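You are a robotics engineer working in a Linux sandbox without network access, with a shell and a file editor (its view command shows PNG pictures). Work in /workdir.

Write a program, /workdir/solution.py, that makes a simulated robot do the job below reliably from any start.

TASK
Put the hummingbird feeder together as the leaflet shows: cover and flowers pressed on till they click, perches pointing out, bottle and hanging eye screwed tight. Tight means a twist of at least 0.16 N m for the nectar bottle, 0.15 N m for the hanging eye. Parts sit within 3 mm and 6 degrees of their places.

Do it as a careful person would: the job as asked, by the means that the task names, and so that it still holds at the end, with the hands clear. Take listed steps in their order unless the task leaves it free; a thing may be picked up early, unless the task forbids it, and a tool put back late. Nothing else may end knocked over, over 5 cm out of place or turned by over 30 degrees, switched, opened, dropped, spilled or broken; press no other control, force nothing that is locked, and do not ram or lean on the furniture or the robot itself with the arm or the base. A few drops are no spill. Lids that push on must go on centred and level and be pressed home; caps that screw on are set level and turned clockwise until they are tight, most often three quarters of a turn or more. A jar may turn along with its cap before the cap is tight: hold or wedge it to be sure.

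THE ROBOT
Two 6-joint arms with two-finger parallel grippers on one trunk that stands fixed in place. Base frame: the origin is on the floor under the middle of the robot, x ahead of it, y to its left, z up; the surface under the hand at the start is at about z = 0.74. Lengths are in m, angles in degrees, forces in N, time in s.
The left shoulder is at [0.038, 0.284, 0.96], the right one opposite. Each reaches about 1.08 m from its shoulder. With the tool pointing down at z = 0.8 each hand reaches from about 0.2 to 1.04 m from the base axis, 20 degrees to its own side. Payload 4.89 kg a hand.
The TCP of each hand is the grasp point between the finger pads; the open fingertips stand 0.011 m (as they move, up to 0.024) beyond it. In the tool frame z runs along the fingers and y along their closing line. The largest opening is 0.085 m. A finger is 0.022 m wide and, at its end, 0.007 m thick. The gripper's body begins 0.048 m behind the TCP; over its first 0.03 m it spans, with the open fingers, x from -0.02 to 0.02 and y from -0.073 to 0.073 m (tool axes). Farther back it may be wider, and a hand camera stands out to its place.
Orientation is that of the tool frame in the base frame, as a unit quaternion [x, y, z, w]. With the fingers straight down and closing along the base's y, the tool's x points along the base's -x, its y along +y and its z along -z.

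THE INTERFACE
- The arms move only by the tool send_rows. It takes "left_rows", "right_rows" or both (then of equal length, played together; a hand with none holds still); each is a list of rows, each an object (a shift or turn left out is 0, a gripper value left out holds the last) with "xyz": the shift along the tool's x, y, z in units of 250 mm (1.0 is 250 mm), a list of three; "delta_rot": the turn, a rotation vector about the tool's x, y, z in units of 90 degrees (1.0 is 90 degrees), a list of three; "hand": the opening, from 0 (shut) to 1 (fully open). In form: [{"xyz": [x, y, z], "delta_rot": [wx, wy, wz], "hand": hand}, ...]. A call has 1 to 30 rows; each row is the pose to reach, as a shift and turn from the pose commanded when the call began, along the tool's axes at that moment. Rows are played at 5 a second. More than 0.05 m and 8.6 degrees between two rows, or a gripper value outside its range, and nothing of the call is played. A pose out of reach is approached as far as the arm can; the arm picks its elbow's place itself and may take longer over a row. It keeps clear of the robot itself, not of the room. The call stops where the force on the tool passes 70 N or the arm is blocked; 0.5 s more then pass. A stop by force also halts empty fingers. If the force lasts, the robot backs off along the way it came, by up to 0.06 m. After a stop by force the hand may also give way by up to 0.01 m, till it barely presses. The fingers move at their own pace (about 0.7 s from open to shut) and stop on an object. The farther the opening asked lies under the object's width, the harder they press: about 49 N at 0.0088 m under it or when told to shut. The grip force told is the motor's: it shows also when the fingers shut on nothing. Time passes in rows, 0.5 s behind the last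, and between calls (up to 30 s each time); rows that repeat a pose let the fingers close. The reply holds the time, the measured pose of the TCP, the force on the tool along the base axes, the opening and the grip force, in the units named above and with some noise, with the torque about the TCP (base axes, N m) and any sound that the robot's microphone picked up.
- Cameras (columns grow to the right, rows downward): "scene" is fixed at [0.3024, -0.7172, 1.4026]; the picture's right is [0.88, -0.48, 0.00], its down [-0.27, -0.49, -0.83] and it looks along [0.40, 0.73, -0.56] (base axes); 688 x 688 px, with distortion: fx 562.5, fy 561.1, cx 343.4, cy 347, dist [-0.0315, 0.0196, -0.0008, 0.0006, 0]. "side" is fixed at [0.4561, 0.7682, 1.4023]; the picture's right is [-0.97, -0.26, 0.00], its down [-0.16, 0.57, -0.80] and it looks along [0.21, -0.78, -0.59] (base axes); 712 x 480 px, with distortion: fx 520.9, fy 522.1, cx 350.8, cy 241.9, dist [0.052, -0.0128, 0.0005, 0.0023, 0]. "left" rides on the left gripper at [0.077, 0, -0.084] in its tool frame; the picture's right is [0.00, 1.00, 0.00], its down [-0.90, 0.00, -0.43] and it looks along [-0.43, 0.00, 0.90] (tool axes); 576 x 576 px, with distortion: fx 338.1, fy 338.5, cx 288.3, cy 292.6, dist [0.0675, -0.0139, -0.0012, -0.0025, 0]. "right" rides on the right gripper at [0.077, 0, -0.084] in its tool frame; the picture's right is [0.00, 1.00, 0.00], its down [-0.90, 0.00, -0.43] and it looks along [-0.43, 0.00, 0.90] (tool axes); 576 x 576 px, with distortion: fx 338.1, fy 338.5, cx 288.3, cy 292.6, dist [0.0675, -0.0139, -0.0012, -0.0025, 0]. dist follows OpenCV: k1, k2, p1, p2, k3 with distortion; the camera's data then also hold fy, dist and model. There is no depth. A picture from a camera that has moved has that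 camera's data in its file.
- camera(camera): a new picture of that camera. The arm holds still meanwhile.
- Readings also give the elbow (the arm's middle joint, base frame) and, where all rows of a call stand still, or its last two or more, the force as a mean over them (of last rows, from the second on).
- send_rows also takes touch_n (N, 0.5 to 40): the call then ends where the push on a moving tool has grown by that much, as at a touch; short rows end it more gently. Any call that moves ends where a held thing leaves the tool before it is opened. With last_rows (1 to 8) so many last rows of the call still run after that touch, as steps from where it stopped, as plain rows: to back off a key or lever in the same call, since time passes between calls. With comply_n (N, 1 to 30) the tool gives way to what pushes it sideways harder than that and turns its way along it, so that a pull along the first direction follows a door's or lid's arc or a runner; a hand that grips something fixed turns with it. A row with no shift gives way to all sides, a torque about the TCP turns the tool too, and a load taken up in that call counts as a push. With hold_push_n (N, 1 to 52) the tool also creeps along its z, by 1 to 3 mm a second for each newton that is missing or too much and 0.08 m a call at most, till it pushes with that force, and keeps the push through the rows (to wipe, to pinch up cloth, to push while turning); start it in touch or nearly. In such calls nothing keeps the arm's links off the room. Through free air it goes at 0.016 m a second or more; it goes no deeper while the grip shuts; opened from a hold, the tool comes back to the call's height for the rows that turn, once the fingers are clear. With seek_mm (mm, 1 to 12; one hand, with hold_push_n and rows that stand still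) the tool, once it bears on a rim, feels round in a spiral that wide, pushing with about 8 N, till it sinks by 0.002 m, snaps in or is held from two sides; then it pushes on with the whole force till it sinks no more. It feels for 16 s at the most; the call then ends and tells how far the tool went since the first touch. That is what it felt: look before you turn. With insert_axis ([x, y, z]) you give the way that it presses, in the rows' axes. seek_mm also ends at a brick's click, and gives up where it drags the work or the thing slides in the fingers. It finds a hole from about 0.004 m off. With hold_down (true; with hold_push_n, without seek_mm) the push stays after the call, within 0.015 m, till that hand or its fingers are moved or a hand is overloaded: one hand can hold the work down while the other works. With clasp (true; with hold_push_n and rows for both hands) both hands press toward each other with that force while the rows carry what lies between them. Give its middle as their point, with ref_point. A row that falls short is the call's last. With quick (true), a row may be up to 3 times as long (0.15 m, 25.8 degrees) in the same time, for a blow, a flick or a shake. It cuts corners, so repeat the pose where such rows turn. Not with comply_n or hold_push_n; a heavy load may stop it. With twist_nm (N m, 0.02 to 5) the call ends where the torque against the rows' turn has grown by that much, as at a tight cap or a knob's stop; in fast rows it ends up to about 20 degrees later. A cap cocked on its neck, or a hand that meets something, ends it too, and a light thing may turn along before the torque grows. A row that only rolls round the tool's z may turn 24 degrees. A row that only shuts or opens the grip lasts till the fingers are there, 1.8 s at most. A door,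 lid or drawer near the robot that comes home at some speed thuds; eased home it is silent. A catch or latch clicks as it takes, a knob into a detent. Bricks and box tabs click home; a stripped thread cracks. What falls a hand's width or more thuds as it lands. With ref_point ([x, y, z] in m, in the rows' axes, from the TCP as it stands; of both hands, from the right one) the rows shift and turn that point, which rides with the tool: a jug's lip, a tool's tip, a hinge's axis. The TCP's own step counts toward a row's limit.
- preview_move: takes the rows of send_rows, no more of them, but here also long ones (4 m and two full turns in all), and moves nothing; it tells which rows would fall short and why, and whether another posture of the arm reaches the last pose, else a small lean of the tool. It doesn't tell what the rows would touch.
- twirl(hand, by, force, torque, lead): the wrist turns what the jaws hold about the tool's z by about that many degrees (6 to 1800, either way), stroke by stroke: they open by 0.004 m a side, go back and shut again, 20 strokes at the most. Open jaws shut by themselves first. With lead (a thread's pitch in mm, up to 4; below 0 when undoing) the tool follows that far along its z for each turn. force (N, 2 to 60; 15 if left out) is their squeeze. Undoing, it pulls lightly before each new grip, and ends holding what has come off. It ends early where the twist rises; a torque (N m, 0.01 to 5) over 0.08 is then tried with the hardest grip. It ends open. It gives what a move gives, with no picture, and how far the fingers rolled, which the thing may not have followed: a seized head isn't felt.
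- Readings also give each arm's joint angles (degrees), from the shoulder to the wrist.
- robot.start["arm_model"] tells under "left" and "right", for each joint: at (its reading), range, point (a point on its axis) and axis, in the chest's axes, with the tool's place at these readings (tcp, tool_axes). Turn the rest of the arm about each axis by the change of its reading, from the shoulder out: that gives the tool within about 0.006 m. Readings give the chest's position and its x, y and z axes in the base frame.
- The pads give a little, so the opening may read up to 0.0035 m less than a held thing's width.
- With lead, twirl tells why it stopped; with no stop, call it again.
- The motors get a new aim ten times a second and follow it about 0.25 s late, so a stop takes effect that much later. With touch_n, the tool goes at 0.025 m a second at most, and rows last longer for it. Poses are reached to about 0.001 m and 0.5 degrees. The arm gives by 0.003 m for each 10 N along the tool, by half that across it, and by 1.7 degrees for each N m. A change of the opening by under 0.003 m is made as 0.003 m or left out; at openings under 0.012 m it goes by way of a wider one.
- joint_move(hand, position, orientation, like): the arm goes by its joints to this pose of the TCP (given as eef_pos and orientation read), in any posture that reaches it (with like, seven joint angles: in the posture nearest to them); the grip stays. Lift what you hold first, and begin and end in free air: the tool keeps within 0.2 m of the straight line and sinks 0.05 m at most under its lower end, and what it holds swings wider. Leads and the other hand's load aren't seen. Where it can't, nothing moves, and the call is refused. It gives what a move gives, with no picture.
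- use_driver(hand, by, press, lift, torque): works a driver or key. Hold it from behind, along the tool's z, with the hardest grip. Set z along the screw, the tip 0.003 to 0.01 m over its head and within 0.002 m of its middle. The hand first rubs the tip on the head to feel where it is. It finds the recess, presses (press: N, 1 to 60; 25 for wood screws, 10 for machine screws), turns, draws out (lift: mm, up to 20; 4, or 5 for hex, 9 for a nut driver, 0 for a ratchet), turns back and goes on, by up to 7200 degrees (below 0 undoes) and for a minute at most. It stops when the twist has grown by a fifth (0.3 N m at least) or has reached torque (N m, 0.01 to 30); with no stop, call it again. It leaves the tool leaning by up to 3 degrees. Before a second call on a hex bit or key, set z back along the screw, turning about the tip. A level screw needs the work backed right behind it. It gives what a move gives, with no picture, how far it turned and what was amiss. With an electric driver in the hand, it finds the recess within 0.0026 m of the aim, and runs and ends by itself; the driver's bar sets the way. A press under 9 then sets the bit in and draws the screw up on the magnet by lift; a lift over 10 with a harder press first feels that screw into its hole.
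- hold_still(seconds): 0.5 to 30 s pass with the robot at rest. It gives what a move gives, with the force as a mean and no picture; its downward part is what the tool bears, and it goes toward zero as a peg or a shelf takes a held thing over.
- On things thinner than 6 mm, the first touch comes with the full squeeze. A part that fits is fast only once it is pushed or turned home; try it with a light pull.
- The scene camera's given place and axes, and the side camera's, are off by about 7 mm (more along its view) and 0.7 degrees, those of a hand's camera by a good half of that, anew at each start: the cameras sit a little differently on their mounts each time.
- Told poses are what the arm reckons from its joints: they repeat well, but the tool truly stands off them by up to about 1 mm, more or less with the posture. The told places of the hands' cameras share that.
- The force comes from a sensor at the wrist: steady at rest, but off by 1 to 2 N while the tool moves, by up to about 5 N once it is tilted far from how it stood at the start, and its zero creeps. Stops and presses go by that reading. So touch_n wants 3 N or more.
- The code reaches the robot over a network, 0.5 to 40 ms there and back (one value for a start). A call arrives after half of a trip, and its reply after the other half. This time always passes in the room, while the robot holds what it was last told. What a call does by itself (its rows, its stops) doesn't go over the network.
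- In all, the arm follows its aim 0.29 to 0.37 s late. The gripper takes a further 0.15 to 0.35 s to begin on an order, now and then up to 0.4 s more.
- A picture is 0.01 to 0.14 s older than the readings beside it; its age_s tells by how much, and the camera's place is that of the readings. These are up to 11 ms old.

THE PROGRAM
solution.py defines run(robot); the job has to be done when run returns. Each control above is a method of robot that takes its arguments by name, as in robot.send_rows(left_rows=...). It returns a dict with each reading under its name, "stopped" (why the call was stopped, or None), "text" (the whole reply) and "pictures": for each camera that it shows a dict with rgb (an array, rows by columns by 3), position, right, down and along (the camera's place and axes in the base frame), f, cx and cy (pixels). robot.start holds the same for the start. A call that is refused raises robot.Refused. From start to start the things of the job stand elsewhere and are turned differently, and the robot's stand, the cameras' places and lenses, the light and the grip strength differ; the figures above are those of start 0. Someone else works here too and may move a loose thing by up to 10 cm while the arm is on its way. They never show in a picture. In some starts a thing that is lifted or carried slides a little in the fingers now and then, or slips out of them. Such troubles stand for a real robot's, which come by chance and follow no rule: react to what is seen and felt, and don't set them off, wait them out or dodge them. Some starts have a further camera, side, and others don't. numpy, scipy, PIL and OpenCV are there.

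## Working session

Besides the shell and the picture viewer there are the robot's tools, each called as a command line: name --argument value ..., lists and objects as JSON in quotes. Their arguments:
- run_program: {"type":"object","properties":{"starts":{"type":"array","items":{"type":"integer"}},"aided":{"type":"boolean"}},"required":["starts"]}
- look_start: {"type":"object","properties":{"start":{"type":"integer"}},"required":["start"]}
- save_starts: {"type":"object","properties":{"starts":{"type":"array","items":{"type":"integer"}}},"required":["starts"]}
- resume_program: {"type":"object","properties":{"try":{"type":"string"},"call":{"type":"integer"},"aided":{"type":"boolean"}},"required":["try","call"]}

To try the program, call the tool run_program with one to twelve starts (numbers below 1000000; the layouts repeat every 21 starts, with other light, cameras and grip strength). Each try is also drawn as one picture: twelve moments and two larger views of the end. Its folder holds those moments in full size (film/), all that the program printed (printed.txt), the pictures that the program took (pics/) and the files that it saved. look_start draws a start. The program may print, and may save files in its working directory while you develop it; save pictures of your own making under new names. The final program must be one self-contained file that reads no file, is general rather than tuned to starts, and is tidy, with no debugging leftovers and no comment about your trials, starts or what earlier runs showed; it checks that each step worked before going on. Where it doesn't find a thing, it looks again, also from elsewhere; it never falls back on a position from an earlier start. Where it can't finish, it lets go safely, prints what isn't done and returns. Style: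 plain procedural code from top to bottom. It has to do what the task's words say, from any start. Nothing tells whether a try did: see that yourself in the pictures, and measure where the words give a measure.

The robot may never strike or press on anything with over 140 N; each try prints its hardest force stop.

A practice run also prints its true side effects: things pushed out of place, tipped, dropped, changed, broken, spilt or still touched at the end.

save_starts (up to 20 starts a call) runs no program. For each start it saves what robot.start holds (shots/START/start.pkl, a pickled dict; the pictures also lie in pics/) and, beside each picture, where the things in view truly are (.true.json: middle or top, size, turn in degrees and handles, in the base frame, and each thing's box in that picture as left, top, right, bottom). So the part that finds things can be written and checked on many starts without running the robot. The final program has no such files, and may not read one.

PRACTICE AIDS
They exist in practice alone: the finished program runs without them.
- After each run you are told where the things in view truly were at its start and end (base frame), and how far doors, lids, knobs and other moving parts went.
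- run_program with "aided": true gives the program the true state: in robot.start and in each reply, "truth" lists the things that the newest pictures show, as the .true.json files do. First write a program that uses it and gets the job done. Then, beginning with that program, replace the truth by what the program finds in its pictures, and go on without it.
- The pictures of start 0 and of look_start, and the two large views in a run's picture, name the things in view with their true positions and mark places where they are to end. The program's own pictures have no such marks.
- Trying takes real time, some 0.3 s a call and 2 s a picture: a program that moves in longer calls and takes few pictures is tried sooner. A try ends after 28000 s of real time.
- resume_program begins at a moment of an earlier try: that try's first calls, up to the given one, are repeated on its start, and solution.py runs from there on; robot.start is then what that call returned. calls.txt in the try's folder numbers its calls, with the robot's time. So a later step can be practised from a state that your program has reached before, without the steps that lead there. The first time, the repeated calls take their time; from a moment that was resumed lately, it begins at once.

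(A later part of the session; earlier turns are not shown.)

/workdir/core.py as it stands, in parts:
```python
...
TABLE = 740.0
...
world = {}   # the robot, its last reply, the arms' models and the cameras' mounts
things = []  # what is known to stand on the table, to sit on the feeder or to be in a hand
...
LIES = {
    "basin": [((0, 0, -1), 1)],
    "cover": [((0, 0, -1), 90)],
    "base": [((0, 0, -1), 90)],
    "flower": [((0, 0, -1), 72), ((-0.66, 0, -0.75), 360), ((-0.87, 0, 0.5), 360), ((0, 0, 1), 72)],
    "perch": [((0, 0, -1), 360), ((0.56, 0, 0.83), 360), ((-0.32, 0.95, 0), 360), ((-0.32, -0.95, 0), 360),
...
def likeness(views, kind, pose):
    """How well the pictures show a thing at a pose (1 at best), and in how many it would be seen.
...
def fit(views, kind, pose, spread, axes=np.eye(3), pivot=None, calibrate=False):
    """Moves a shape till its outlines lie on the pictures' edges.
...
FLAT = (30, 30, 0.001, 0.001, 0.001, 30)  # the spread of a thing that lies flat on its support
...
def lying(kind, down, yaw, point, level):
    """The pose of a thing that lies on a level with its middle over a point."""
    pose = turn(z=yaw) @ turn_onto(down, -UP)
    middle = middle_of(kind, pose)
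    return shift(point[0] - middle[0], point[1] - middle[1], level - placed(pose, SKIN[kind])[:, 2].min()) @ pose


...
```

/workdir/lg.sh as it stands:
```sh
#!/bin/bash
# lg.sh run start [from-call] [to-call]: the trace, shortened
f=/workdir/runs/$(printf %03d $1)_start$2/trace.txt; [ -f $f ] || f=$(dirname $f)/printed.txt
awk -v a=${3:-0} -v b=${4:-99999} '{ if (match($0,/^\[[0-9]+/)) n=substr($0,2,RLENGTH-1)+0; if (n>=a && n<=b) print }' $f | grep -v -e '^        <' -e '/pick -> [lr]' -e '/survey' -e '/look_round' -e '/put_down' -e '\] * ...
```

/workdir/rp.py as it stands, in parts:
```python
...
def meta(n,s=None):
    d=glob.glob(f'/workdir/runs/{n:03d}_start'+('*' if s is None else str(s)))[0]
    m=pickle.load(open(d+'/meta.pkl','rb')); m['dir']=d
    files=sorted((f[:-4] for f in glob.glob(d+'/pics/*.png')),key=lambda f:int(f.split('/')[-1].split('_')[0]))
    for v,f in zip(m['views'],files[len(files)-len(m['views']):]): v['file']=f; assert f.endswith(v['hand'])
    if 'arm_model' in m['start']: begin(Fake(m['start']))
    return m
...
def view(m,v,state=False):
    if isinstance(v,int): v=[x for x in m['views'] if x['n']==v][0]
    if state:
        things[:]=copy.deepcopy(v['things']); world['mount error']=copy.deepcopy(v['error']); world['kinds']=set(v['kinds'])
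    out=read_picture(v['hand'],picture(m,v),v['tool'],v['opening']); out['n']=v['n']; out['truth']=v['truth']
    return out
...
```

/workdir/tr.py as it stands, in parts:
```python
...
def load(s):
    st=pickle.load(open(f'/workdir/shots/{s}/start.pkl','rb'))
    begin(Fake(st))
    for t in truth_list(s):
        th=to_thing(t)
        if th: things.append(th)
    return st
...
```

```bash
cd /workdir; ./lg.sh 27 6 | grep -v -e 'follow <base.*True' -e ' add <' -e 'measure_grip' -e '/insert' -e snap -e '/press' | awk '/site_basin/{f=1} f' | head -120 | cut -c1-150
```

```text
[43|67s] site_basin
[43|67s] plan_pick 1 24 (right <basin [849.9 -66.8 754.]> pinch(w3 low0 l0) 19) 0.2s
[47|86s] follow <basin [850. -65.9 754.]> -> True like[0.98, 0.97] err[1. 1.1 -0.]
[50|92s] take right <basin [850. -65.9 754.]> 3 -> True opening 3.6
[51|93s] put_down right #24
[53|99s] lower right [590. 110. 740.] 13 2.00 -> -0.25 load[0.6, 0.02]
[57|104s] forget <flower [699.4 -32.5 751.1]> -> None 
[57|104s] forget <perch [636.1 -55.6 754.]> -> None 
[57|104s] forget <perch [729. 217.7 754.]> -> None 
[57|104s] /site_basin -> None 
[70|128s] /calibrate -> None [4.8 4. 8.8] [-0.04, -0.42, 0.1]
[85|160s] /calibrate -> None [-1.8 0.7 4.7] [-0.56, -0.01, -0.02]
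[85|160s] === MOUNT cover cpu 8 
[85|160s] site_basin
[85|160s] /site_basin -> None 
[85|160s] plan_pick 1 4 (left <cover [875.2 364.5 754.]> pinch(w38 low0 l0) 54) 0.1s
[88|169s] follow <cover [875.1 363.9 754.]> -> True like[0.81, 1.0] err[1.1 -0.1 0.]
[91|175s] take left <cover [875.1 363.9 754.]> 38 -> True opening 37.6
[94|180s] follow <basin [590.6 108.6 754.]> -> True like[0.99, 0.57] err[1.6 -0.4 -0.]
[96|185s] lower left [590.6 108.6 759.] 16 1.20 -> 2.13 load[0.1, 0.0]
[104|196s] !! stopped in row 4 (left hand): the held thing left the tool; the commanded pose is now the measured one []
[104|198s] forget <cover [590.6 108.6 773.]> -> None 
[106|199s] === MOUNT flower cpu 9 
[106|199s] plan_pick 4 96 (left <flower [697.9 -31.7 751.1]> pinch(w13 low0 l0) 28.80) 0.2s
[108|201s] follow <flower [699.9 -33.6 751.1]> -> True like[0.9, 1.0] err[1.9 -0.6 0.1]
[108|201s] forget <perch [634.5 -54.8 754.]> -> None 
[111|207s] take left <flower [699.9 -33.6 751.1]> 12.80 -> True opening 12.8
[116|216s] lower left [573.9 65.8 764.] 15 1.20 -> 0.80 load[1.2, 0.02]
[124|229s] === MOUNT flower cpu 10 
[124|229s] plan_pick 3 72 (left <flower [633.7 -139.8 751.1]> pinch(w13 low0 l0) 28.80) 0.2s
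[126|231s] follow <flower [634.1 -140.6 751.1]> -> True like[0.91, 1.0] err[1.1 0.4 0.1]
[126|231s] forget <perch [635.9 -56.9 754.]> -> None 
[129|237s] take left <flower [634.1 -140.6 751.1]> 12.80 -> True opening 12.8
[134|247s] lower left [608. 149.4 764.] 15 1.20 -> 1.41 load[1.2, 0.01]
[142|258s] === MOUNT flower cpu 10 
[142|258s] plan_pick 2 48 (right <flower [958.4 -398.2 751.2]> pinch(w13 low0 l0) 28.80) 1.4s
[145|268s] follow <flower [959. -397.4 751.2]> -> True like[0.92, 1.0] err[1. 1.6 0.2]
[148|274s] take right <flower [959. -397.4 751.2]> 12.80 -> True opening 12.8
[153|285s] lower right [632. 92.5 764.] 15 1.20 -> 1.20 load[1.0, 0.03]
[162|299s] === MOUNT flower cpu 13 
[162|299s] plan_pick 1 24 (right <flower [957. -113.3 751.1]> pinch(w13 low0 l15) 28.80) 0.6s
[164|302s] follow <flower [956.6 -112.5 751.1]> -> True like[0.94, 1.0] err[0.6 1.5 0.1]
[167|308s] take right <flower [956.6 -112.5 751.1]> 12.80 -> False opening 0.0
[169|311s] /pick -> None 
[169|311s] === MOUNT flower cpu 14 
[169|311s] plan_pick 1 24 (right <flower [956.6 -112.5 751.1]> pinch(w13 low0 l15) 28.80) 0.6s
[171|313s] forget <flower [956.6 -112.5 751.1]> -> None 
[171|313s] look_round [956.6 -112.5 751.1]
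[175|320s] follow <flower [956.6 -112.5 751.1]> -> False like[0.0, 1.0] err[-51.4 44.5 0.1] tilt180
[175|320s] /pick -> None 
[175|320s] === MOUNT flower cpu 15 
[175|320s] plan_pick 1 24 None 18.3s
[175|320s] plan_pick 1 0 (right <flower [1007.6 -156.4 751.2] z[0.0, 0.0, -1.0]> pinch(w25 low0 l30) 41.00) 2.8s
[177|344s] follow <flower [1009.3 -156.2 751.2] z[-0.0, 0.0, -1.0]> -> True like[0.87, 1.0] err[1.3 0.8 0.2] tilt180
[180|351s] take right <flower [1009.3 -156.2 751.2] z[-0.0, 0.0, -1.0]> 25.00 -> True opening 23.5
[181|352s] put_down right
[183|360s] lower right [560.7 -159.6 762.3] 13 2.00 -> -0.47 load[0.4, -0.02]
[185|362s] /pick -> None 
[185|362s] === MOUNT flower cpu 37 
[185|362s] plan_pick 1 24 (left <flower [560. -160. 751.2] z[-0.0, -0.0, -1.0]> pinch(w7 low1 l60) 23.40) 138.9s
[188|402s] follow <flower [559.9 -161.5 751.1] z[-0.0, 0.0, -1.0]> -> True like[0.89, 1.0] err[0.9 -0.5 0.1] tilt180
[191|440s] take left <flower [559.9 -161.5 751.1] z[-0.0, 0.0, -1.0]> 7.40 -> True opening 8.0
[192|441s] hand_over left
[200|456s] take right <flower [558.4 -162.9 884.4] z[0.01, -0.86, 0.51]> 12.80 -> True opening 12.8
[203|459s] /hand_over -> right 
[208|471s] lower right [549. 126.5 764.] 15 1.20 -> 3.24 load[0.3, 0.03]
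[217|485s] === MOUNT perch cpu 242 
[217|485s] plan_pick 4 4 (left <perch [636.6 -56.1 754.]> pinch(w12 low0 l0) 28) 0.3s
[220|496s] follow <perch [636.4 -56.3 754.]> -> True like[0.9, 1.0] err[1.4 -0.3 0.]
[223|502s] take left <perch [636.4 -56.3 754.]> 12 -> True opening 12.0
[228|511s] lower left [657.4 81.7 759.] 19 1.20 -> -0.04 load[1.0, 0.02]
[232|516s] === MOUNT perch cpu 243 
[232|516s] plan_pick 3 3 (left <perch [728.1 219.2 754.]> pinch(w12 low0 l0) 28) 0.3s
[234|518s] follow <perch [729.2 217.4 754.]> -> True like[0.87, 1.0] err[1.2 -0.6 -0.]
[237|524s] take left <perch [729.2 217.4 754.]> 12 -> True opening 12.0
[242|536s] lower left [565.8 43.8 759.] 19 1.20 -> 1.43 load[0.5, 0.0]
[246|543s] === MOUNT perch cpu 244 
[246|543s] plan_pick 2 2 (left <perch [944.5 120.2 754.]> pinch(w12 low0 l15) 28) 0.2s
[248|546s] follow <perch [945. 118.4 754.]> -> True like[0.9, 0.97] err[1. -1.6 0.]
[251|552s] take left <perch [945. 118.4 754.]> 12 -> True opening 12.0
[256|563s] lower left [619.6 174.2 759.] 19 1.20 -> 1.25 load[1.0, -0.02]
[260|569s] === MOUNT perch cpu 245 
[260|569s] plan_pick 1 1 None 0.5s
[260|569s] plan_pick 1 0 (left <perch [992.2 -7.9 754.]> pinch(w12 low0 l30) 28) 0.8s
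[262|573s] follow <perch [992.9 -9.7 754.]> -> True like[0.91, 1.0] err[1.9 -0.7 -0.]
[265|580s] take left <perch [992.9 -9.7 754.]> 12 -> True opening 12.0
[266|581s] put_down left
[268|587s] lower left [672.4 -57.6 740.] 13 2.00 -> -0.20 load[-0.3, -0.02]
[270|590s] /pick -> None 
[270|590s] === MOUNT perch cpu 247 
[270|590s] plan_pick 1 1 (right <perch [660. -70. 754.]> pinch(w12 low0 l0) 28) 0.1s
[273|600s] follow <perch [658.3 -68.2 754.]> -> True like[0.94, 1.0] err[0.3 0.8 0.]
[276|606s] take right <perch [658.3 -68.2 754.]> 12 -> True opening 12.0
[281|617s] lower right [527.4 137.2 759.] 19 1.20 -> 1.29 load[0.5, 0.03]
[285|622s] === MOUNT bottle cpu 248 
[285|622s] plan_pick 1 24 (left <bottle [843.6 70.2 768.] z[0.14, -0.99, 0.0]> pinch(w56 low1 l90) 72) 0.1s
[288|633s] follow <bottle [842.5 68.2 768.] z[0.14, -0.99, 0.0]> -> True like[0.89, 1.0] err[0.5 -0.8 0.] tilt90
[291|639s] take left <bottle [842.5 68.2 768.] z[0.14, -0.99, 0.0]> 56 -> True opening 56.1
[292|640s] hand_over left
[300|654s] take right <bottle [578.7 -125.1 885.5] z[-0.01, -0.71, 0.7]> 56 -> True opening 56.1
[303|657s] /hand_over -> right 
[308|670s] lower right [593.1 109.9 771.] 23 1.20 -> 6.80 load[0.4, 0.04]
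[308|670s] screw_tight right
[311|678s] screw_by right 107.90 3.20 -> True load[20.0, 0.07] z870.8 roll91
[314|684s] screw_by right 216.30 3.20 -> True load[22.3, 0.06] z870.1 roll175
[318|688s] screw_by right 230.00 3.20 -> True load[30.0, 0.04] z870.0 roll175
[322|692s] screw_by right 230.00 3.20 -> True load[36.1, 0.01] z870.0 roll175
[327|697s] screw_by right 230.00 3.20 -> True load[39.5, 0.07] z869.9 roll176
[331|701s] screw_by right 230.00 3.20 -> True load[43.9, 0.03] z869.1 roll176
[338|708s] screw_by right 230.00 3.20 -> True load[43.7, -0.01] z863.7 roll175
[345|715s] screw_by right 230.00 3.20 -> True load[45.5, 0.01] z854.3 roll175
[349|719s] screw_by right 230.00 3.20 -> True load[55.7, -0.01] z853.8 roll176
[350|719s] !! None ['heard: pop']
[353|723s] screw_by right 230.00 3.20 -> True load[59.9, -0.06] z853.4 roll176
[357|726s] !! stopped in row 2 (right hand): the force on the tool passed its limit at 74 N (the readings are from after the stop); the commanded pose
[360|731s] screw_by right 230.00 3.20 -> True load[65.1, 0.0] z853.2 roll176
[362|732s] !! stopped in row 2 (right hand): the force on the tool passed its limit at 72 N (the readings are from after the stop); the commanded pose
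[364|734s] !! stopped in row 2 (right hand): the force on the tool passed its limit at 73 N (the readings are from after the stop); the commanded pose
[366|737s] screw_by right 230.00 3.20 -> True load[61.0, 0.0] z853.3 roll176
[368|738s] !! stopped in row 2 (right hand): the force on the tool passed its limit at 77 N (the readings are from after the stop); the commanded pose
```

```bash
cd /workdir; cat > q.py <<'E'
from rp import *
np.set_printoptions(precision=1,suppress=True,linewidth=200)
m=meta(27,6)
for c in m['calls']:
    if 290<=c['n']<=322:
        r=c['reply']; h='left' if 'left_rows' in c['kw'] else 'right'
        print(c['n'],h,len(c['kw'][h+'_rows']),np.array(r[h+'_eef_pos'])*1000,r[h+'_joint angles'],[l for l in r['text'].splitlines() if not l.startswith(('left_','right_','clock','chest'))])
print(m['start']['arm_model']['right']['range'])
E
python q.py | cut -c1-330
```

```text
290 left 9 [840.4  82.1 774.2] [14.2, 61.9, 0.0, 49.8, 111.8, 89.5, -67.7] ["left joints allow a turn about the tool's z of: [100.0, -240.0]"]
291 left 2 [840.4  82.1 774.6] [14.2, 61.8, 0.0, 49.8, 111.8, 89.6, -67.7] ["left joints allow a turn about the tool's z of: [100.0, -240.0]"]
292 left 4 [840.6  81.5 799. ] [14.4, 60.4, 0.0, 48.9, 109.4, 90.1, -67.6] ["left joints allow a turn about the tool's z of: [100.0, -240.0]"]
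293 left 12 [ 579.4 -111.4  879.6] [22.4, 36.9, 0.0, 99.6, 157.0, 48.9, -60.1] ["left joints allow a turn about the tool's z of: [110.0, -230.0]"]
294 right 10 [ 579.5 -218.5  975.4] [-11.6, 10.2, 0.0, 112.6, 111.3, 46.0, -15.9] ["right joints allow a turn about the tool's z of: [190.0, -160.0]"]
295 right 2 [ 579.5 -188.7  947.7] [-8.5, 13.3, 0.0, 114.9, 119.7, 45.0, -11.7] ["right joints allow a turn about the tool's z of: [180.0, -160.0]"]
298 right 2 [ 577.7 -178.2  936.7] [-7.3, 14.2, 0.0, 116.4, 124.3, 44.9, -9.3] ["right joints allow a turn about the tool's z of: [180.0, -160.0]"]
299 right 10 [ 578.6 -145.8  906.7] [-3.6, 18.6, 0.0, 117.4, 133.5, 44.6, -4.1] ["right joints allow a turn about the tool's z of: [170.0, -170.0]"]
300 right 2 [ 578.7 -146.2  906.8] [-3.6, 18.5, 0.0, 117.3, 133.4, 44.9, -4.0] ["right joints allow a turn about the tool's z of: [170.0, -170.0]"]
301 left 2 [ 579.3 -111.1  879.8] [22.4, 36.9, 0.0, 99.6, 157.1, 49.0, -60.0] ["left joints allow a turn about the tool's z of: [110.0, -230.0]"]
302 left 5 [579.6 -53.9 935.9] [17.3, 27.5, 0.0, 103.6, 147.4, 47.3, -66.5] ["left joints allow a turn about the tool's z of: [110.0, -240.0]"]
304 left 18 [ 429.4  518.9 1030.9] [-35.4, -16.7, 0.0, 120.6, 103.9, 90.1, -35.5] ["left joints allow a turn about the tool's z of: [140.0, -210.0]"]
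305 right 11 [635.5 163.4 909.1] [35.9, 49.0, 0.0, 54.4, 104.8, 89.9, -15.7] ["right joints allow a turn about the tool's z of: [190.0, -160.0]"]
307 right 5 [593.5 110.  890.5] [34.5, 40.1, 0.0, 73.2, 114.8, 89.8, -17.1] ["right joints allow a turn about the tool's z of: [190.0, -150.0]"]
308 right 23 [593.4 110.4 871.7] [34.5, 41.2, 0.0, 74.3, 117.0, 89.8, -17.1] ["right joints allow a turn about the tool's z of: [190.0, -150.0]", "stopped in row 18 (right hand): the force on the tool changed by as much as was asked; the commanded pose now lies on the row's line, as far along as the tool got"]
309 right 2 [593.5 110.5 871.6] [34.5, 41.3, 0.0, 74.2, 116.9, 89.8, -17.2] ["right joints allow a turn about the tool's z of: [190.0, -150.0]"]
310 right 2 [593.5 110.5 871.6] [34.5, 41.3, 0.0, 74.2, 116.9, 89.8, -17.2] ["right joints allow a turn about the tool's z of: [190.0, -150.0]"]
311 right 15 [593.5 111.8 870.8] [35.1, 42.3, 0.0, 72.1, 114.3, 91.5, 91.2] ["right joints allow a turn about the tool's z of: [80.0, -260.0]"]
312 right 2 [593.5 111.2 870.9] [35.1, 42.2, 0.0, 72.2, 114.3, 91.5, 91.3] ["right joints allow a turn about the tool's z of: [80.0, -260.0]"]
313 right 2 [593.6 111.3 870.9] [35.1, 42.3, 0.0, 72.1, 114.2, 91.5, 91.3] ["right joints allow a turn about the tool's z of: [80.0, -260.0]"]
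314 right 29 [595.2 111.2 870.1] [34.5, 42.9, 0.0, 70.8, 112.2, 89.9, 175.3] ['right hand out of reach, approached as far as the arm can: row 12 (row 12: joint 6 at its end (1 is at the shoulder); short by 0.001 m and 8.0 degrees)', "right joints allow a turn about the tool's z of: [0.0, -350.0]"]
315 right 2 [595.1 111.  870.1] [34.5, 42.7, 0.0, 71.0, 112.4, 89.9, 175.3] ["right joints allow a turn about the tool's z of: [0.0, -350.0]"]
316 right 2 [595.2 111.2 870. ] [34.5, 42.9, 0.0, 70.7, 112.2, 89.9, 175.3] ["right joints allow a turn about the tool's z of: [0.0, -350.0]"]
317 right 2 [595.2 111.1 870. ] [34.5, 42.9, 0.0, 70.8, 112.3, 89.9, 175.3] ["right joints allow a turn about the tool's z of: [0.0, -350.0]"]
318 right 30 [595.2 111.1 870. ] [34.5, 42.9, 0.0, 70.8, 112.3, 89.9, 175.3] ['right hand out of reach, approached as far as the arm can: row 1 (row 1: joint 6 at its end (1 is at the shoulder); short by 0.001 m and 8.0 degrees)', "right joints allow a turn about the tool's z of: [0.0, -350.0]"]
319 right 2 [595.1 111.  870.1] [34.5, 42.8, 0.0, 70.9, 112.4, 89.9, 175.3] ["right joints allow a turn about the tool's z of: [0.0, -350.0]"]
320 right 2 [595.2 111.1 870. ] [34.5, 42.9, 0.0, 70.8, 112.3, 89.9, 175.3] ["right joints allow a turn about the tool's z of: [0.0, -350.0]"]
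321 right 2 [595.2 111.1 870. ] [34.5, 42.9, 0.0, 70.8, 112.3, 89.9, 175.3] ["right joints allow a turn about the tool's z of: [0.0, -350.0]"]
322 right 30 [595.2 110.9 870. ] [34.4, 42.7, 0.0, 71.2, 112.8, 89.8, 175.2] ['right hand out of reach, approached as far as the arm can: row 1 (row 1: joint 6 at its end (1 is at the shoulder); short by 0.001 m and 8.0 degrees)', "right joints allow a turn about the tool's z of: [0.0, -350.0]"]
[[-170.0, 170.0], [-95.0, 112.0], [0.0, 0.0], [2.0, 164.0], [-66.0, 273.0], [-170.0, 170.0], [-175.0, 175.0]]
```

```bash
cd /workdir; ./lg.sh 27 7 | grep -v -e 'follow <base.*True' -e ' add <' -e 'measure_grip' -e '/insert -> \[' -e snap -e '/press_home -> True' -e 'forget <perch' -e 'take .*True' | awk '/site_basin/{f=1} f' | head -150 | cut -c1-130; ./lg.sh 27 4 | grep -E 'plan_pick.* [0-9]{2,}\.[0-9]s'
```

```text
[43|69s] site_basin
[43|69s] plan_pick 1 24 (left <basin [768.9 -67.8 754.]> pinch(w3 low0 l0) 19) 0.1s
[45|79s] follow <basin [766.4 -68.4 754.]> -> True like[0.99, 0.97] err[-0.6 -0.4 -0.]
[49|87s] put_down left #24
[51|93s] lower left [560. -190. 740.] 13 2.00 -> 0.34 load[1.1, -0.01]
[55|98s] forget <flower [602.1 -399. 751.3] z[-0.47, 0.47, 0.75]> -> None 
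[55|98s] forget <flower [616.4 -37.1 751.7] z[0.25, 0.51, 0.82]> -> None 
[55|98s] forget <flower [819.8 -302.5 751.7] z[0.15, 0.03, 0.99]> -> None 
[55|98s] /site_basin -> None 
[65|114s] /calibrate -> None [-2.3 0.2 -5.9] [-0.45, -0.18, 0.35]
[78|138s] /calibrate -> None [-1.1 -1.9 -4.4] [-0.33, 0.1, 0.34]
[78|138s] === MOUNT cover cpu 8 
[78|138s] site_basin
[78|138s] /site_basin -> None 
[78|138s] plan_pick 1 4 (left <cover [912.9 167.9 754.]> pinch(w38 low0 l0) 54) 0.2s
[81|148s] follow <cover [913.2 167.3 754.]> -> True like[0.89, 1.0] err[-0.8 -0.7 0.]
[87|161s] follow <basin [560.9 -190.2 754.]> -> True like[0.99, 0.73] err[-1.1 -0.2 -0.]
[89|166s] lower left [560.9 -190.2 759.] 16 1.20 -> 3.12 load[0.5, 0.01]
[98|179s] !! stopped in row 4 (left hand): the held thing left the tool; the commanded pose is now the measured one []
[98|180s] forget <cover [560.9 -190.2 773.]> -> None 
[100|184s] === MOUNT flower cpu 9 
[100|184s] plan_pick 4 96 (right <flower [816.2 -302.8 751.7] z[0.15, 0.01, 0.99]> pinch(w13 low0 l0) 28.80) 0.4s
[103|195s] follow <flower [819.6 -302.5 751.7] z[0.15, 0.03, 0.99]> -> True like[0.91, 1.0] err[0.6 -0.5 0.7]
[111|210s] lower right [541.6 -151.2 764.] 15 1.20 -> 4.61 load[0.8, -0.01]
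[116|219s] lower right [541.6 -151.2 764.] 15 1.20 -> -0.66 load[2.1, 0.0]
[124|232s] === MOUNT flower cpu 10 
[124|232s] plan_pick 3 72 (right <flower [613.9 -38.8 751.7] z[0.39, 0.42, 0.82]> pinch(w13 low0 l15) 28.80) 1.0s
[126|235s] follow <flower [617.6 -36.6 751.7] z[0.22, 0.53, 0.82]> -> True like[0.79, 1.0] err[0.6 0.4 0.7]
[134|251s] lower right [603.1 -168.1 764.] 15 1.20 -> 1.62 load[1.5, -0.03]
[142|264s] === MOUNT flower cpu 11 
[142|264s] plan_pick 2 48 (right <flower [600.3 -400. 751.3] z[-0.54, 0.38, 0.75]> pinch(w13 low0 l30) 28.80) 1.1s
[144|267s] follow <flower [602.2 -399.1 751.3] z[-0.4, 0.52, 0.75]> -> True like[0.79, 1.0] err[1.2 -0.1 0.3]
[152|284s] lower right [523.8 -211.4 764.] 15 1.20 -> 6.18 load[1.3, 0.05]
[157|292s] lower right [523.9 -211.4 764.] 15 1.20 -> 6.18 load[1.0, 0.05]
[162|301s] lower right [524.9 -211.1 764.] 15 1.20 -> 4.51 load[1.2, 0.07]
[167|310s] lower right [523. -212.2 764.] 15 1.20 -> 4.99 load[1.1, 0.01]
[172|318s] lower right [523.3 -210.6 764.] 15 1.20 -> 4.92 load[0.8, 0.04]
[177|327s] lower right [524.9 -212.7 764.] 15 1.20 -> 4.86 load[0.4, 0.08]
[182|335s] lower right [526.1 -210.9 764.] 15 1.20 -> 5.81 load[0.8, 0.08]
[187|342s] lower right [582.8 -229.8 764.] 15 1.20 -> 8.25 load[0.3, 0.04]
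[192|351s] lower right [585.4 -227.6 764.] 15 1.20 -> 6.48 load[0.7, 0.06]
[197|358s] lower right [584. -230.6 764.] 15 1.20 -> 10.36 load[0.7, 0.1]
[202|366s] lower right [586.5 -229.8 764.] 15 1.20 -> 9.81 load[0.7, 0.11]
[207|374s] lower right [521.9 -211.3 764.] 15 1.20 -> 10.04 load[0.8, 0.07]
[208|376s] /insert -> None 
[208|376s] put_down right
[210|381s] lower right [645.9 3.4 742.4] 13 2.00 -> 2.55 load[1.3, 0.0]
[212|384s] === MOUNT flower cpu 17 
[212|384s] plan_pick 2 48 (right <flower [640. 0. 751.3] z[-0.57, -0.33, 0.75]> pinch(w13 low0 l30) 28.80) 1.2s
[214|387s] follow <flower [641.3 -0.5 751.3] z[-0.54, -0.38, 0.75]> -> True like[0.78, 1.0] err[0.3 -0.5 0.3]
[222|402s] lower right [584.5 -229.4 764.] 15 1.20 -> 5.78 load[1.2, 0.07]
[227|411s] lower right [523.5 -211.6 764.] 15 1.20 -> 5.06 load[0.6, 0.1]
[232|419s] lower right [524.7 -210.7 764.] 15 1.20 -> 6.53 load[1.2, 0.05]
[237|427s] lower right [584. -229.9 764.] 15 1.20 -> 8.20 load[1.3, 0.06]
[242|436s] lower right [584.2 -228.1 764.] 15 1.20 -> 5.89 load[0.7, 0.08]
[247|444s] lower right [524. -212.7 764.] 15 1.20 -> 6.72 load[1.0, 0.08]
[252|452s] lower right [586.7 -228.3 764.] 15 1.20 -> 4.84 load[1.3, 0.08]
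[257|461s] lower right [521.4 -212.8 764.] 15 1.20 -> 6.75 load[1.4, 0.04]
[262|469s] lower right [524.1 -209.8 764.] 15 1.20 -> 6.14 load[0.9, 0.04]
[267|477s] lower right [523.2 -213.1 764.] 15 1.20 -> 7.63 load[1.2, 0.06]
[272|485s] lower right [586.2 -229.7 764.] 15 1.20 -> 6.29 load[1.3, 0.07]
[277|493s] lower right [582.9 -229. 764.] 15 1.20 -> 8.12 load[0.8, 0.03]
[278|494s] /insert -> None 
[278|494s] put_down right
[280|500s] lower right [645.9 3.4 742.4] 13 2.00 -> 0.69 load[1.2, 0.01]
[282|503s] === MOUNT flower cpu 21 
[282|503s] plan_pick 2 48 (right <flower [640. 0. 751.3] z[-0.57, -0.33, 0.75]> pinch(w13 low0 l30) 28.80) 1.2s
[284|505s] follow <flower [639.9 -0.1 751.3] z[-0.58, -0.32, 0.75]> -> True like[0.78, 1.0] err[-0.1 -0.1 0.3]
[292|520s] lower right [523.7 -211.7 764.] 15 1.20 -> 7.77 load[0.6, 0.08]
[297|528s] lower right [584.9 -229.4 764.] 15 1.20 -> 7.80 load[1.1, 0.04]
[302|537s] lower right [524.7 -210.7 764.] 15 1.20 -> 7.97 load[1.5, 0.06]
[307|545s] lower right [522.6 -212. 764.] 15 1.20 -> 9.07 load[0.9, 0.04]
[312|553s] lower right [522.7 -210.5 764.] 15 1.20 -> 7.87 load[1.4, 0.1]
[317|561s] lower right [524.2 -212.6 764.] 15 1.20 -> 8.42 load[0.8, 0.04]
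[322|569s] lower right [525.4 -210.4 764.] 15 1.20 -> 8.37 load[1.0, 0.08]
[327|578s] lower right [521.4 -212.7 764.] 15 1.20 -> 8.79 load[0.9, 0.03]
[332|586s] lower right [524.1 -209.8 764.] 15 1.20 -> 8.65 load[1.8, 0.07]
[337|594s] lower right [523. -213.2 764.] 15 1.20 -> 9.11 load[1.0, 0.05]
[342|602s] lower right [525.1 -211.9 764.] 15 1.20 -> 9.15 load[1.2, 0.03]
[347|610s] lower right [522. -211. 764.] 15 1.20 -> 10.52 load[0.3, 0.03]
[348|612s] /insert -> None 
[348|612s] put_down right
[350|617s] lower right [645.9 3.4 742.4] 13 2.00 -> 2.80 load[0.9, -0.02]
[352|621s] === MOUNT flower cpu 29 
[352|621s] plan_pick 2 48 (right <flower [640. 0. 751.3] z[-0.57, -0.33, 0.75]> pinch(w13 low0 l30) 28.80) 1.2s
[354|624s] follow <flower [642. 0.5 751.3] z[-0.56, -0.35, 0.75]> -> True like[0.76, 1.0] err[-0. -0.5 0.3]
[362|638s] lower right [523.5 -211.4 764.] 15 1.20 -> 7.34 load[1.4, 0.09]
[367|646s] lower right [584.5 -229.5 764.] 15 1.20 -> 9.44 load[1.6, 0.08]
[372|655s] lower right [585.8 -228.7 764.] 15 1.20 -> 8.99 load[1.1, 0.03]
[377|664s] lower right [583.5 -230.2 764.] 15 1.20 -> 10.77 load[1.4, 0.1]
[382|672s] lower right [584. -228. 764.] 15 1.20 -> 10.99 load[1.0, 0.08]
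[387|680s] lower right [585.2 -230.2 764.] 15 1.20 -> 8.83 load[1.1, 0.06]
[392|688s] lower right [586.7 -228.2 764.] 15 1.20 -> 8.99 load[1.2, 0.06]
[397|696s] lower right [582.3 -230.7 764.] 15 1.20 -> 11.06 load[0.9, 0.08]
[402|705s] lower right [585.1 -227.5 764.] 15 1.20 -> 10.32 load[0.8, 0.01]
[407|713s] lower right [584.3 -230.9 764.] 15 1.20 -> 10.92 load[1.5, 0.07]
[412|722s] lower right [586.2 -229.7 764.] 15 1.20 -> 9.89 load[1.0, 0.08]
[417|730s] lower right [582.9 -229. 764.] 15 1.20 -> 10.75 load[1.4, 0.04]
[418|731s] /insert -> None 
[418|731s] put_down right
[420|737s] lower right [645.9 3.4 742.4] 13 2.00 -> 2.13 load[1.1, 0.02]
[422|740s] === MOUNT flower cpu 40 
[422|740s] plan_pick 2 48 (right <flower [640. 0. 751.3] z[-0.57, -0.33, 0.75]> pinch(w13 low0 l30) 28.80) 1.1s
[424|742s] follow <flower [643.3 1. 751.3] z[-0.56, -0.34, 0.75]> -> True like[0.77, 1.0] err[0.3 -1. 0.3]
[432|758s] lower right [523.5 -211.5 764.] 15 1.20 -> 6.14 load[0.7, 0.07]
[437|765s] lower right [523.8 -211.5 764.] 15 1.20 -> 8.69 load[1.0, 0.09]
[442|774s] lower right [585.8 -228.9 764.] 15 1.20 -> 8.05 load[0.9, 0.0]
[447|782s] lower right [583.8 -230.2 764.] 15 1.20 -> 9.32 load[1.1, 0.05]
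[452|790s] lower right [584.1 -228.2 764.] 15 1.20 -> 9.07 load[1.1, 0.08]
[457|799s] lower right [585.4 -230.4 764.] 15 1.20 -> 8.48 load[1.6, 0.06]
[462|807s] lower right [586.7 -228.1 764.] 15 1.20 -> 9.29 load[0.5, 0.08]
[467|816s] lower right [582.6 -230.5 764.] 15 1.20 -> 9.37 load[1.2, 0.05]
[472|824s] lower right [585.4 -227.7 764.] 15 1.20 -> 7.54 load[0.6, 0.09]
[477|832s] lower right [584.4 -230.9 764.] 15 1.20 -> 9.71 load[0.9, 0.06]
[482|840s] lower right [586.2 -229.7 764.] 15 1.20 -> 8.47 load[1.1, 0.08]
[487|849s] lower right [583.3 -228.9 764.] 15 1.20 -> 9.15 load[1.1, 0.04]
[488|850s] /insert -> None 
[488|850s] put_down right
[490|856s] lower right [645.9 3.4 742.4] 13 2.00 -> 1.64 load[1.0, 0.02]
[492|858s] === MOUNT flower cpu 49 
[492|858s] plan_pick 2 48 (right <flower [640. 0. 751.3] z[-0.57, -0.33, 0.75]> pinch(w13 low0 l30) 28.80) 1.3s
[494|861s] follow <flower [641.1 0.8 751.3] z[-0.55, -0.36, 0.75]> -> True like[0.79, 1.0] err[0.1 -0.2 0.3]
[499|869s] !! stopped in row 4 (right hand): the held thing left the tool; the commanded pose is now the measured one []
[499|871s] forget <flower [649.6 -34.8 827.4] z[-0.44, -0.26, 0.86]> -> None 
[500|872s] look_round [654. -32.3 740.]
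[504|878s] forget <flower [1007.2 15.2 751.1]> -> None 
[504|878s] /insert -> None 
[504|878s] === MOUNT flower cpu 51 
[504|878s] plan_pick 2 48 (left <flower [581.3 -1.9 750.6] z[0.86, -0.13, -0.5]> pinch(w7 low1 l60) 23.40) 1.4s
[507|890s] follow <flower [579.6 -2.9 750.6] z[0.86, 0.09, -0.5]> -> True like[0.88, 1.0] err[-0.4 0.1 0.6] tilt119
[510|896s] take left <flower [579.6 -2.9 750.6] z[0.86, 0.09, -0.5]> 7.40 -> False opening 16.3
[512|899s] /pick -> None 
[512|899s] === MOUNT flower cpu 53 
[512|899s] plan_pick 2 48 (right <flower [579.6 -2.9 750.6] z[0.86, 0.09, -0.5]> pinch(w7 low1 l60) 23.40) 1.1s
[515|909s] follow <flower [581.2 -1.4 750.6] z[0.86, 0.09, -0.5]> -> True like[0.85, 1.0] err[1.2 -0.4 0.6] tilt120
[518|915s] take right <flower [581.2 -1.4 750.6] z[0.86, 0.09, -0.5]> 7.40 -> False opening 17.3
[520|918s] /pick -> None 
[520|918s] === MOUNT flower cpu 55 
[520|918s] plan_pick 2 48 (right <flower [581.2 -1.4 750.6] z[0.86, 0.09, -0.5]> pinch(w7 low1 l60) 23.40) 1.1s
[522|920s] follow <flower [581.1 0.8 750.6] z[0.86, 0.1, -0.5]> -> True like[0.85, 1.0] err[1.1 -0.2 0.6] tilt120
[525|926s] take right <flower [581.1 0.8 750.6] z[0.86, 0.1, -0.5]> 7.40 -> False opening 16.3
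[527|929s] /pick -> None 
[527|929s] === MOUNT flower cpu 56 
[527|929s] plan_pick 2 48 (right <flower [581.1 0.8 750.6] z[0.86, 0.1, -0.5]> pinch(w7 low1 l60) 23.40) 1.1s
[529|931s] follow <flower [581.8 3.9 750.6] z[0.86, 0.1, -0.5]> -> True like[0.84, 1.0] err[0.8 -0.1 0.6] tilt119
[532|937s] take right <flower [581.8 3.9 750.6] z[0.86, 0.1, -0.5]> 7.40 -> False opening 16.8
[534|940s] /pick -> None 
[534|940s] === MOUNT flower cpu 57 
[534|940s] plan_pick 2 48 (right <flower [581.8 3.9 750.6] z[0.86, 0.1, -0.5]> pinch(w7 low1 l60) 23.40) 1.2s
[536|942s] follow <flower [581.9 5.4 750.6] z[0.84, 0.22, -0.5]> -> True like[0.86, 1.0] err[0.9 -0.6 0.6] tilt119
[140|249s] plan_pick 2 48 (right <flower [851.5 -47.7 751.1] z[-0.0, 0.0, -1.0]> pinch(w7 low1 l30) 23.40) 65.1s
[147|320s] plan_pick 2 48 (right <flower [852.4 -46.4 751.1] z[-0.0, -0.0, -1.0]> pinch(w7 low1 l30) 23.40) 64.1s
[172|397s] plan_pick 1 24 (left <flower [903.2 88.4 751.1] z[-0.0, -0.0, -1.0]> pinch(w7 low1 l30) 23.40) 35.0s
[179|469s] plan_pick 1 24 (left <flower [903.1 90.8 751.1] z[-0.0, -0.0, -1.0]> pinch(w7 low1 l30) 23.40) 34.5s
```

```bash
cd /workdir; cat > q.py <<'E'
from rp import *
np.set_printoptions(precision=2,suppress=True,linewidth=200)
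for s in range(21):
    st=pickle.load(open(f'shots/{s}/start.pkl','rb'))
    m=st['arm_model']['right']; l=st['arm_model']['left']
    print(s,round(np.dot(m['axis'][6],m['tool_axes'][2]),2),round(np.dot(l['axis'][6],l['tool_axes'][2]),2),m['at'],np.array(m['range']).ravel().astype(int),np.array(st['chest position']))
E
python q.py
```

```text
0 1.0 -1.0 [0.78, 14.82, 0.0, 81.34, 96.2, 90.02, 0.8] [-170  170  -95  112    0    0    2  164  -66  273 -170  170 -175  175] [0.   0.   0.96]
1 1.0 -1.0 [9.63, 21.51, 0.0, 82.17, 103.68, 90.0, 9.66] [-170  170  -95  112    0    0    2  164  -66  273 -170  170 -175  175] [-0.    0.    0.96]
2 1.0 -1.0 [1.97, 15.45, 0.0, 96.91, 112.38, 90.0, 1.99] [-170  170  -95  112    0    0    2  164  -66  273 -170  170 -175  175] [0.   0.   0.96]
3 1.0 -1.0 [9.53, 0.37, 0.0, 98.79, 99.18, 89.97, 9.54] [-170  170  -95  112    0    0    2  164  -66  273 -170  170 -175  175] [-0.   -0.    0.96]
4 1.0 -1.0 [10.2, 10.15, 0.0, 89.7, 99.86, 90.0, 10.23] [-170  170  -95  112    0    0    2  164  -66  273 -170  170 -175  175] [ 0.   -0.    0.96]
5 1.0 -1.0 [-6.9, 12.05, 0.0, 93.87, 106.01, 90.12, -6.92] [-170  170  -95  112    0    0    2  164  -66  273 -170  170 -175  175] [-0.    0.    0.96]
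6 1.0 -1.0 [6.86, 6.39, 0.0, 99.2, 105.66, 90.0, 6.81] [-170  170  -95  112    0    0    2  164  -66  273 -170  170 -175  175] [ 0.   -0.    0.96]
7 1.0 -1.0 [8.96, -0.09, 0.0, 100.57, 100.61, 90.07, 8.96] [-170  170  -95  112    0    0    2  164  -66  273 -170  170 -175  175] [-0.    0.    0.96]
8 1.0 -1.0 [0.97, 12.41, 0.0, 88.81, 101.19, 90.01, 1.02] [-170  170  -95  112    0    0    2  164  -66  273 -170  170 -175  175] [0.   0.   0.96]
9 1.0 -1.0 [2.32, 8.75, 0.0, 103.25, 111.87, 90.05, 2.28] [-170  170  -95  112    0    0    2  164  -66  273 -170  170 -175  175] [-0.   -0.    0.96]
10 1.0 -1.0 [14.76, 6.26, 0.0, 95.59, 101.91, 90.01, 14.77] [-170  170  -95  112    0    0    2  164  -66  273 -170  170 -175  175] [-0.    0.    0.96]
11 1.0 -1.0 [3.6, 19.76, 0.0, 86.94, 106.73, 89.98, 3.62] [-170  170  -95  112    0    0    2  164  -66  273 -170  170 -175  175] [-0.    0.    0.96]
12 1.0 -1.0 [5.17, 17.65, 0.0, 90.11, 107.76, 89.99, 5.18] [-170  170  -95  112    0    0    2  164  -66  273 -170  170 -175  175] [ 0.   -0.    0.96]
13 1.0 -1.0 [14.6, 7.52, 0.0, 100.23, 107.74, 89.96, 14.65] [-170  170  -95  112    0    0    2  164  -66  273 -170  170 -175  175] [-0.    0.    0.96]
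14 1.0 -1.0 [8.31, 11.98, 0.0, 95.44, 107.41, 90.01, 8.33] [-170  170  -95  112    0    0    2  164  -66  273 -170  170 -175  175] [ 0.   -0.    0.96]
15 1.0 -1.0 [6.84, 7.04, 0.0, 100.84, 107.86, 90.01, 6.87] [-170  170  -95  112    0    0    2  164  -66  273 -170  170 -175  175] [0.   0.   0.96]
16 1.0 -1.0 [8.14, 1.45, 0.0, 108.31, 109.74, 90.01, 8.16] [-170  170  -95  112    0    0    2  164  -66  273 -170  170 -175  175] [ 0.   -0.    0.96]
17 1.0 -1.0 [-6.49, 4.51, 0.0, 108.5, 112.96, 89.95, -6.46] [-170  170  -95  112    0    0    2  164  -66  273 -170  170 -175  175] [-0.   -0.    0.96]
18 1.0 -1.0 [11.32, 17.1, 0.0, 79.31, 96.43, 90.0, 11.35] [-170  170  -95  112    0    0    2  164  -66  273 -170  170 -175  175] [ 0.   -0.    0.96]
19 1.0 -1.0 [-1.92, 16.07, 0.0, 82.26, 98.37, 90.06, -1.84] [-170  170  -95  112    0    0    2  164  -66  273 -170  170 -175  175] [0.   0.   0.96]
20 1.0 -1.0 [1.43, 17.02, 0.0, 93.69, 110.66, 89.98, 1.5] [-170  170  -95  112    0    0    2  164  -66  273 -170  170 -175  175] [-0.   -0.    0.96]
```

```bash
cd /workdir; cat v3.py; cat > f1.py <<'E'
import sys
from rp import *
np.set_printoptions(precision=2,suppress=True,linewidth=200)
for r,s in [(27,0),(27,3),(27,4),(27,5),(27,6),(27,7),(26,1),(26,2)][int(sys.argv[1])::2]:
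    m=meta(r,s)
    k=[i for i,v in enumerate(m['views']) if 'calibrate' not in v['stack'] and i>8][0]
    err=copy.deepcopy(m['views'][k]['error'])
    world['mount error']=err
    vs=[view(m,v) for v in m['views'][:8]]
    things.clear()
    tru={tuple(t['centre']):t for v in vs for t in v['truth'] if 'feeding' in t['name']}
    for c,t in tru.items():
        c=np.array(c)*1000; out=[]
        for down,period in LIES['flower']:
            best=0
            for yaw in range(0,period,24 if period<100 else 45):
                p=fit(vs,'flower',lying('flower',down,yaw,c,TABLE),FLAT)
                best=max(best,likeness(vs,'flower',p)[0])
            out.append(best)
        print(r,s,c,t['tilt'],np.array(out),round(likeness(vs,'flower',p)[1],1),'' if np.argmax(out)==0 else '<<<')
E
(python f1.py 0 > /tmp/a0 &  python f1.py 1 > /tmp/a1; wait; cat /tmp/a0 /tmp/a1)
```

```text
import sys,time
from rp import *
for n in map(int,sys.argv[1:]):
    m=meta(n); s=int(m['dir'].split('start')[1])%21
    true=[x for x in map(to_thing,truth_list(s)) if x]
    vs=[view(m,v) for v in m['views'][:8]]
    def show():
        for th in things:
            mm=middle_of(th['kind'],th['pose'])
            o=min(true,key=lambda o:norm(middle_of(o['kind'],o['pose'])-mm))
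            print('   ',th['kind'],mm.round(),f"{th['score']:.2f}",o['kind'] if o['kind']!=th['kind'] else '',(mm-middle_of(o['kind'],o['pose'])).round(1), round(angle_between(th['pose'][:3,2],o['pose'][:3,2])), round(angle_between(th['pose'][:3,0],o['pose'][:3,0])) if th['kind']=='perch' else '')
    t=time.time();take_stock(vs,['red']);print(n,time.time()-t);show()
    things.clear(); world['mount error']=m['views'][17]['error']
    t=time.time();take_stock(vs);print(time.time()-t);show()
27 0 [861. -89. 751.] 0 [0.79 0.69 0.66 0.75] 4.6 
27 0 [ 869. -311.  751.] 0 [0.81 0.72 0.71 0.74] 3.0 
27 0 [ 843. -370.  751.] 0 [0.78 0.72 0.67 0.74] 3.0 
27 0 [ 649. -230.  751.] 0 [0.82 0.75 0.71 0.77] 2.0 
27 4 [ 849. -155.  751.] 0 [0.78 0.7  0.68 0.73] 4.5 
27 4 [904.  90. 751.] 0 [0.77 0.68 0.69 0.71] 4.0 
27 4 [914. -34. 751.] 0 [0.77 0.7  0.72 0.72] 4.0 
27 4 [852. -45. 751.] 0 [0.78 0.68 0.69 0.7 ] 4.8 
27 6 [ 958. -399.  751.] 0 [0.82 0.72 0.73 0.76] 3.0 
27 6 [ 956. -114.  751.] 0 [0.79 0.69 0.74 0.74] 4.0 
27 6 [ 633. -141.  751.] 0 [0.84 0.71 0.7  0.77] 3.0 
27 6 [698. -33. 751.] 0 [0.83 0.76 0.76 0.79] 2.7 
26 1 [ 813. -210.  751.] 0 [0.78 0.71 0.68 0.76] 5.0 
26 1 [ 588. -190.  751.] 0 [0.84 0.79 0.69 0.82] 2.0 
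26 1 [992. -71. 751.] 0 [0.79 0.71 0.72 0.77] 3.0 
26 1 [ 819. -277.  751.] 0 [0.83 0.74 0.67 0.81] 3.0 
27 3 [740. 104. 751.] 0 [0.8  0.68 0.67 0.76] 4.8 
27 3 [ 670. -268.  751.] 0 [0.62 0.58 0.62 0.61] 1.6 
27 3 [668.  83. 751.] 0 [0.78 0.7  0.75 0.74] 3.0 
27 3 [808. -19. 751.] 0 [0.76 0.68 0.66 0.71] 5.0 
27 5 [861. -31. 751.] 0 [0.77 0.7  0.71 0.7 ] 4.0 
27 5 [ 955. -247.  751.] 0 [0.75 0.69 0.7  0.73] 4.0 
27 5 [802. -82. 751.] 0 [0.78 0.68 0.65 0.72] 4.0 
27 5 [ 628. -148.  751.] 0 [0.75 0.7  0.67 0.71] 3.0 
27 7 [1008.   15.  751.] 0 [0.78 0.69 0.71 0.74] 2.8 
27 7 [617. -37. 751.] 0 [0.8  0.75 0.69 0.77] 2.0 
27 7 [ 601. -399.  751.] 0 [0.79 0.81 0.77 0.76] 1.0 <<<
27 7 [ 819. -302.  751.] 0 [0.8  0.74 0.7  0.77] 3.0 
26 2 [ 829. -253.  751.] 0 [0.79 0.71 0.68 0.76] 4.0 
26 2 [782.  31. 751.] 0 [0.8  0.68 0.66 0.69] 4.8 
26 2 [696.  39. 751.] 0 [0.84 0.73 0.76 0.76] 3.0 
26 2 [ 774. -444.  751.] 0 [0.79 0.75 0.7  0.72] 2.6 
```

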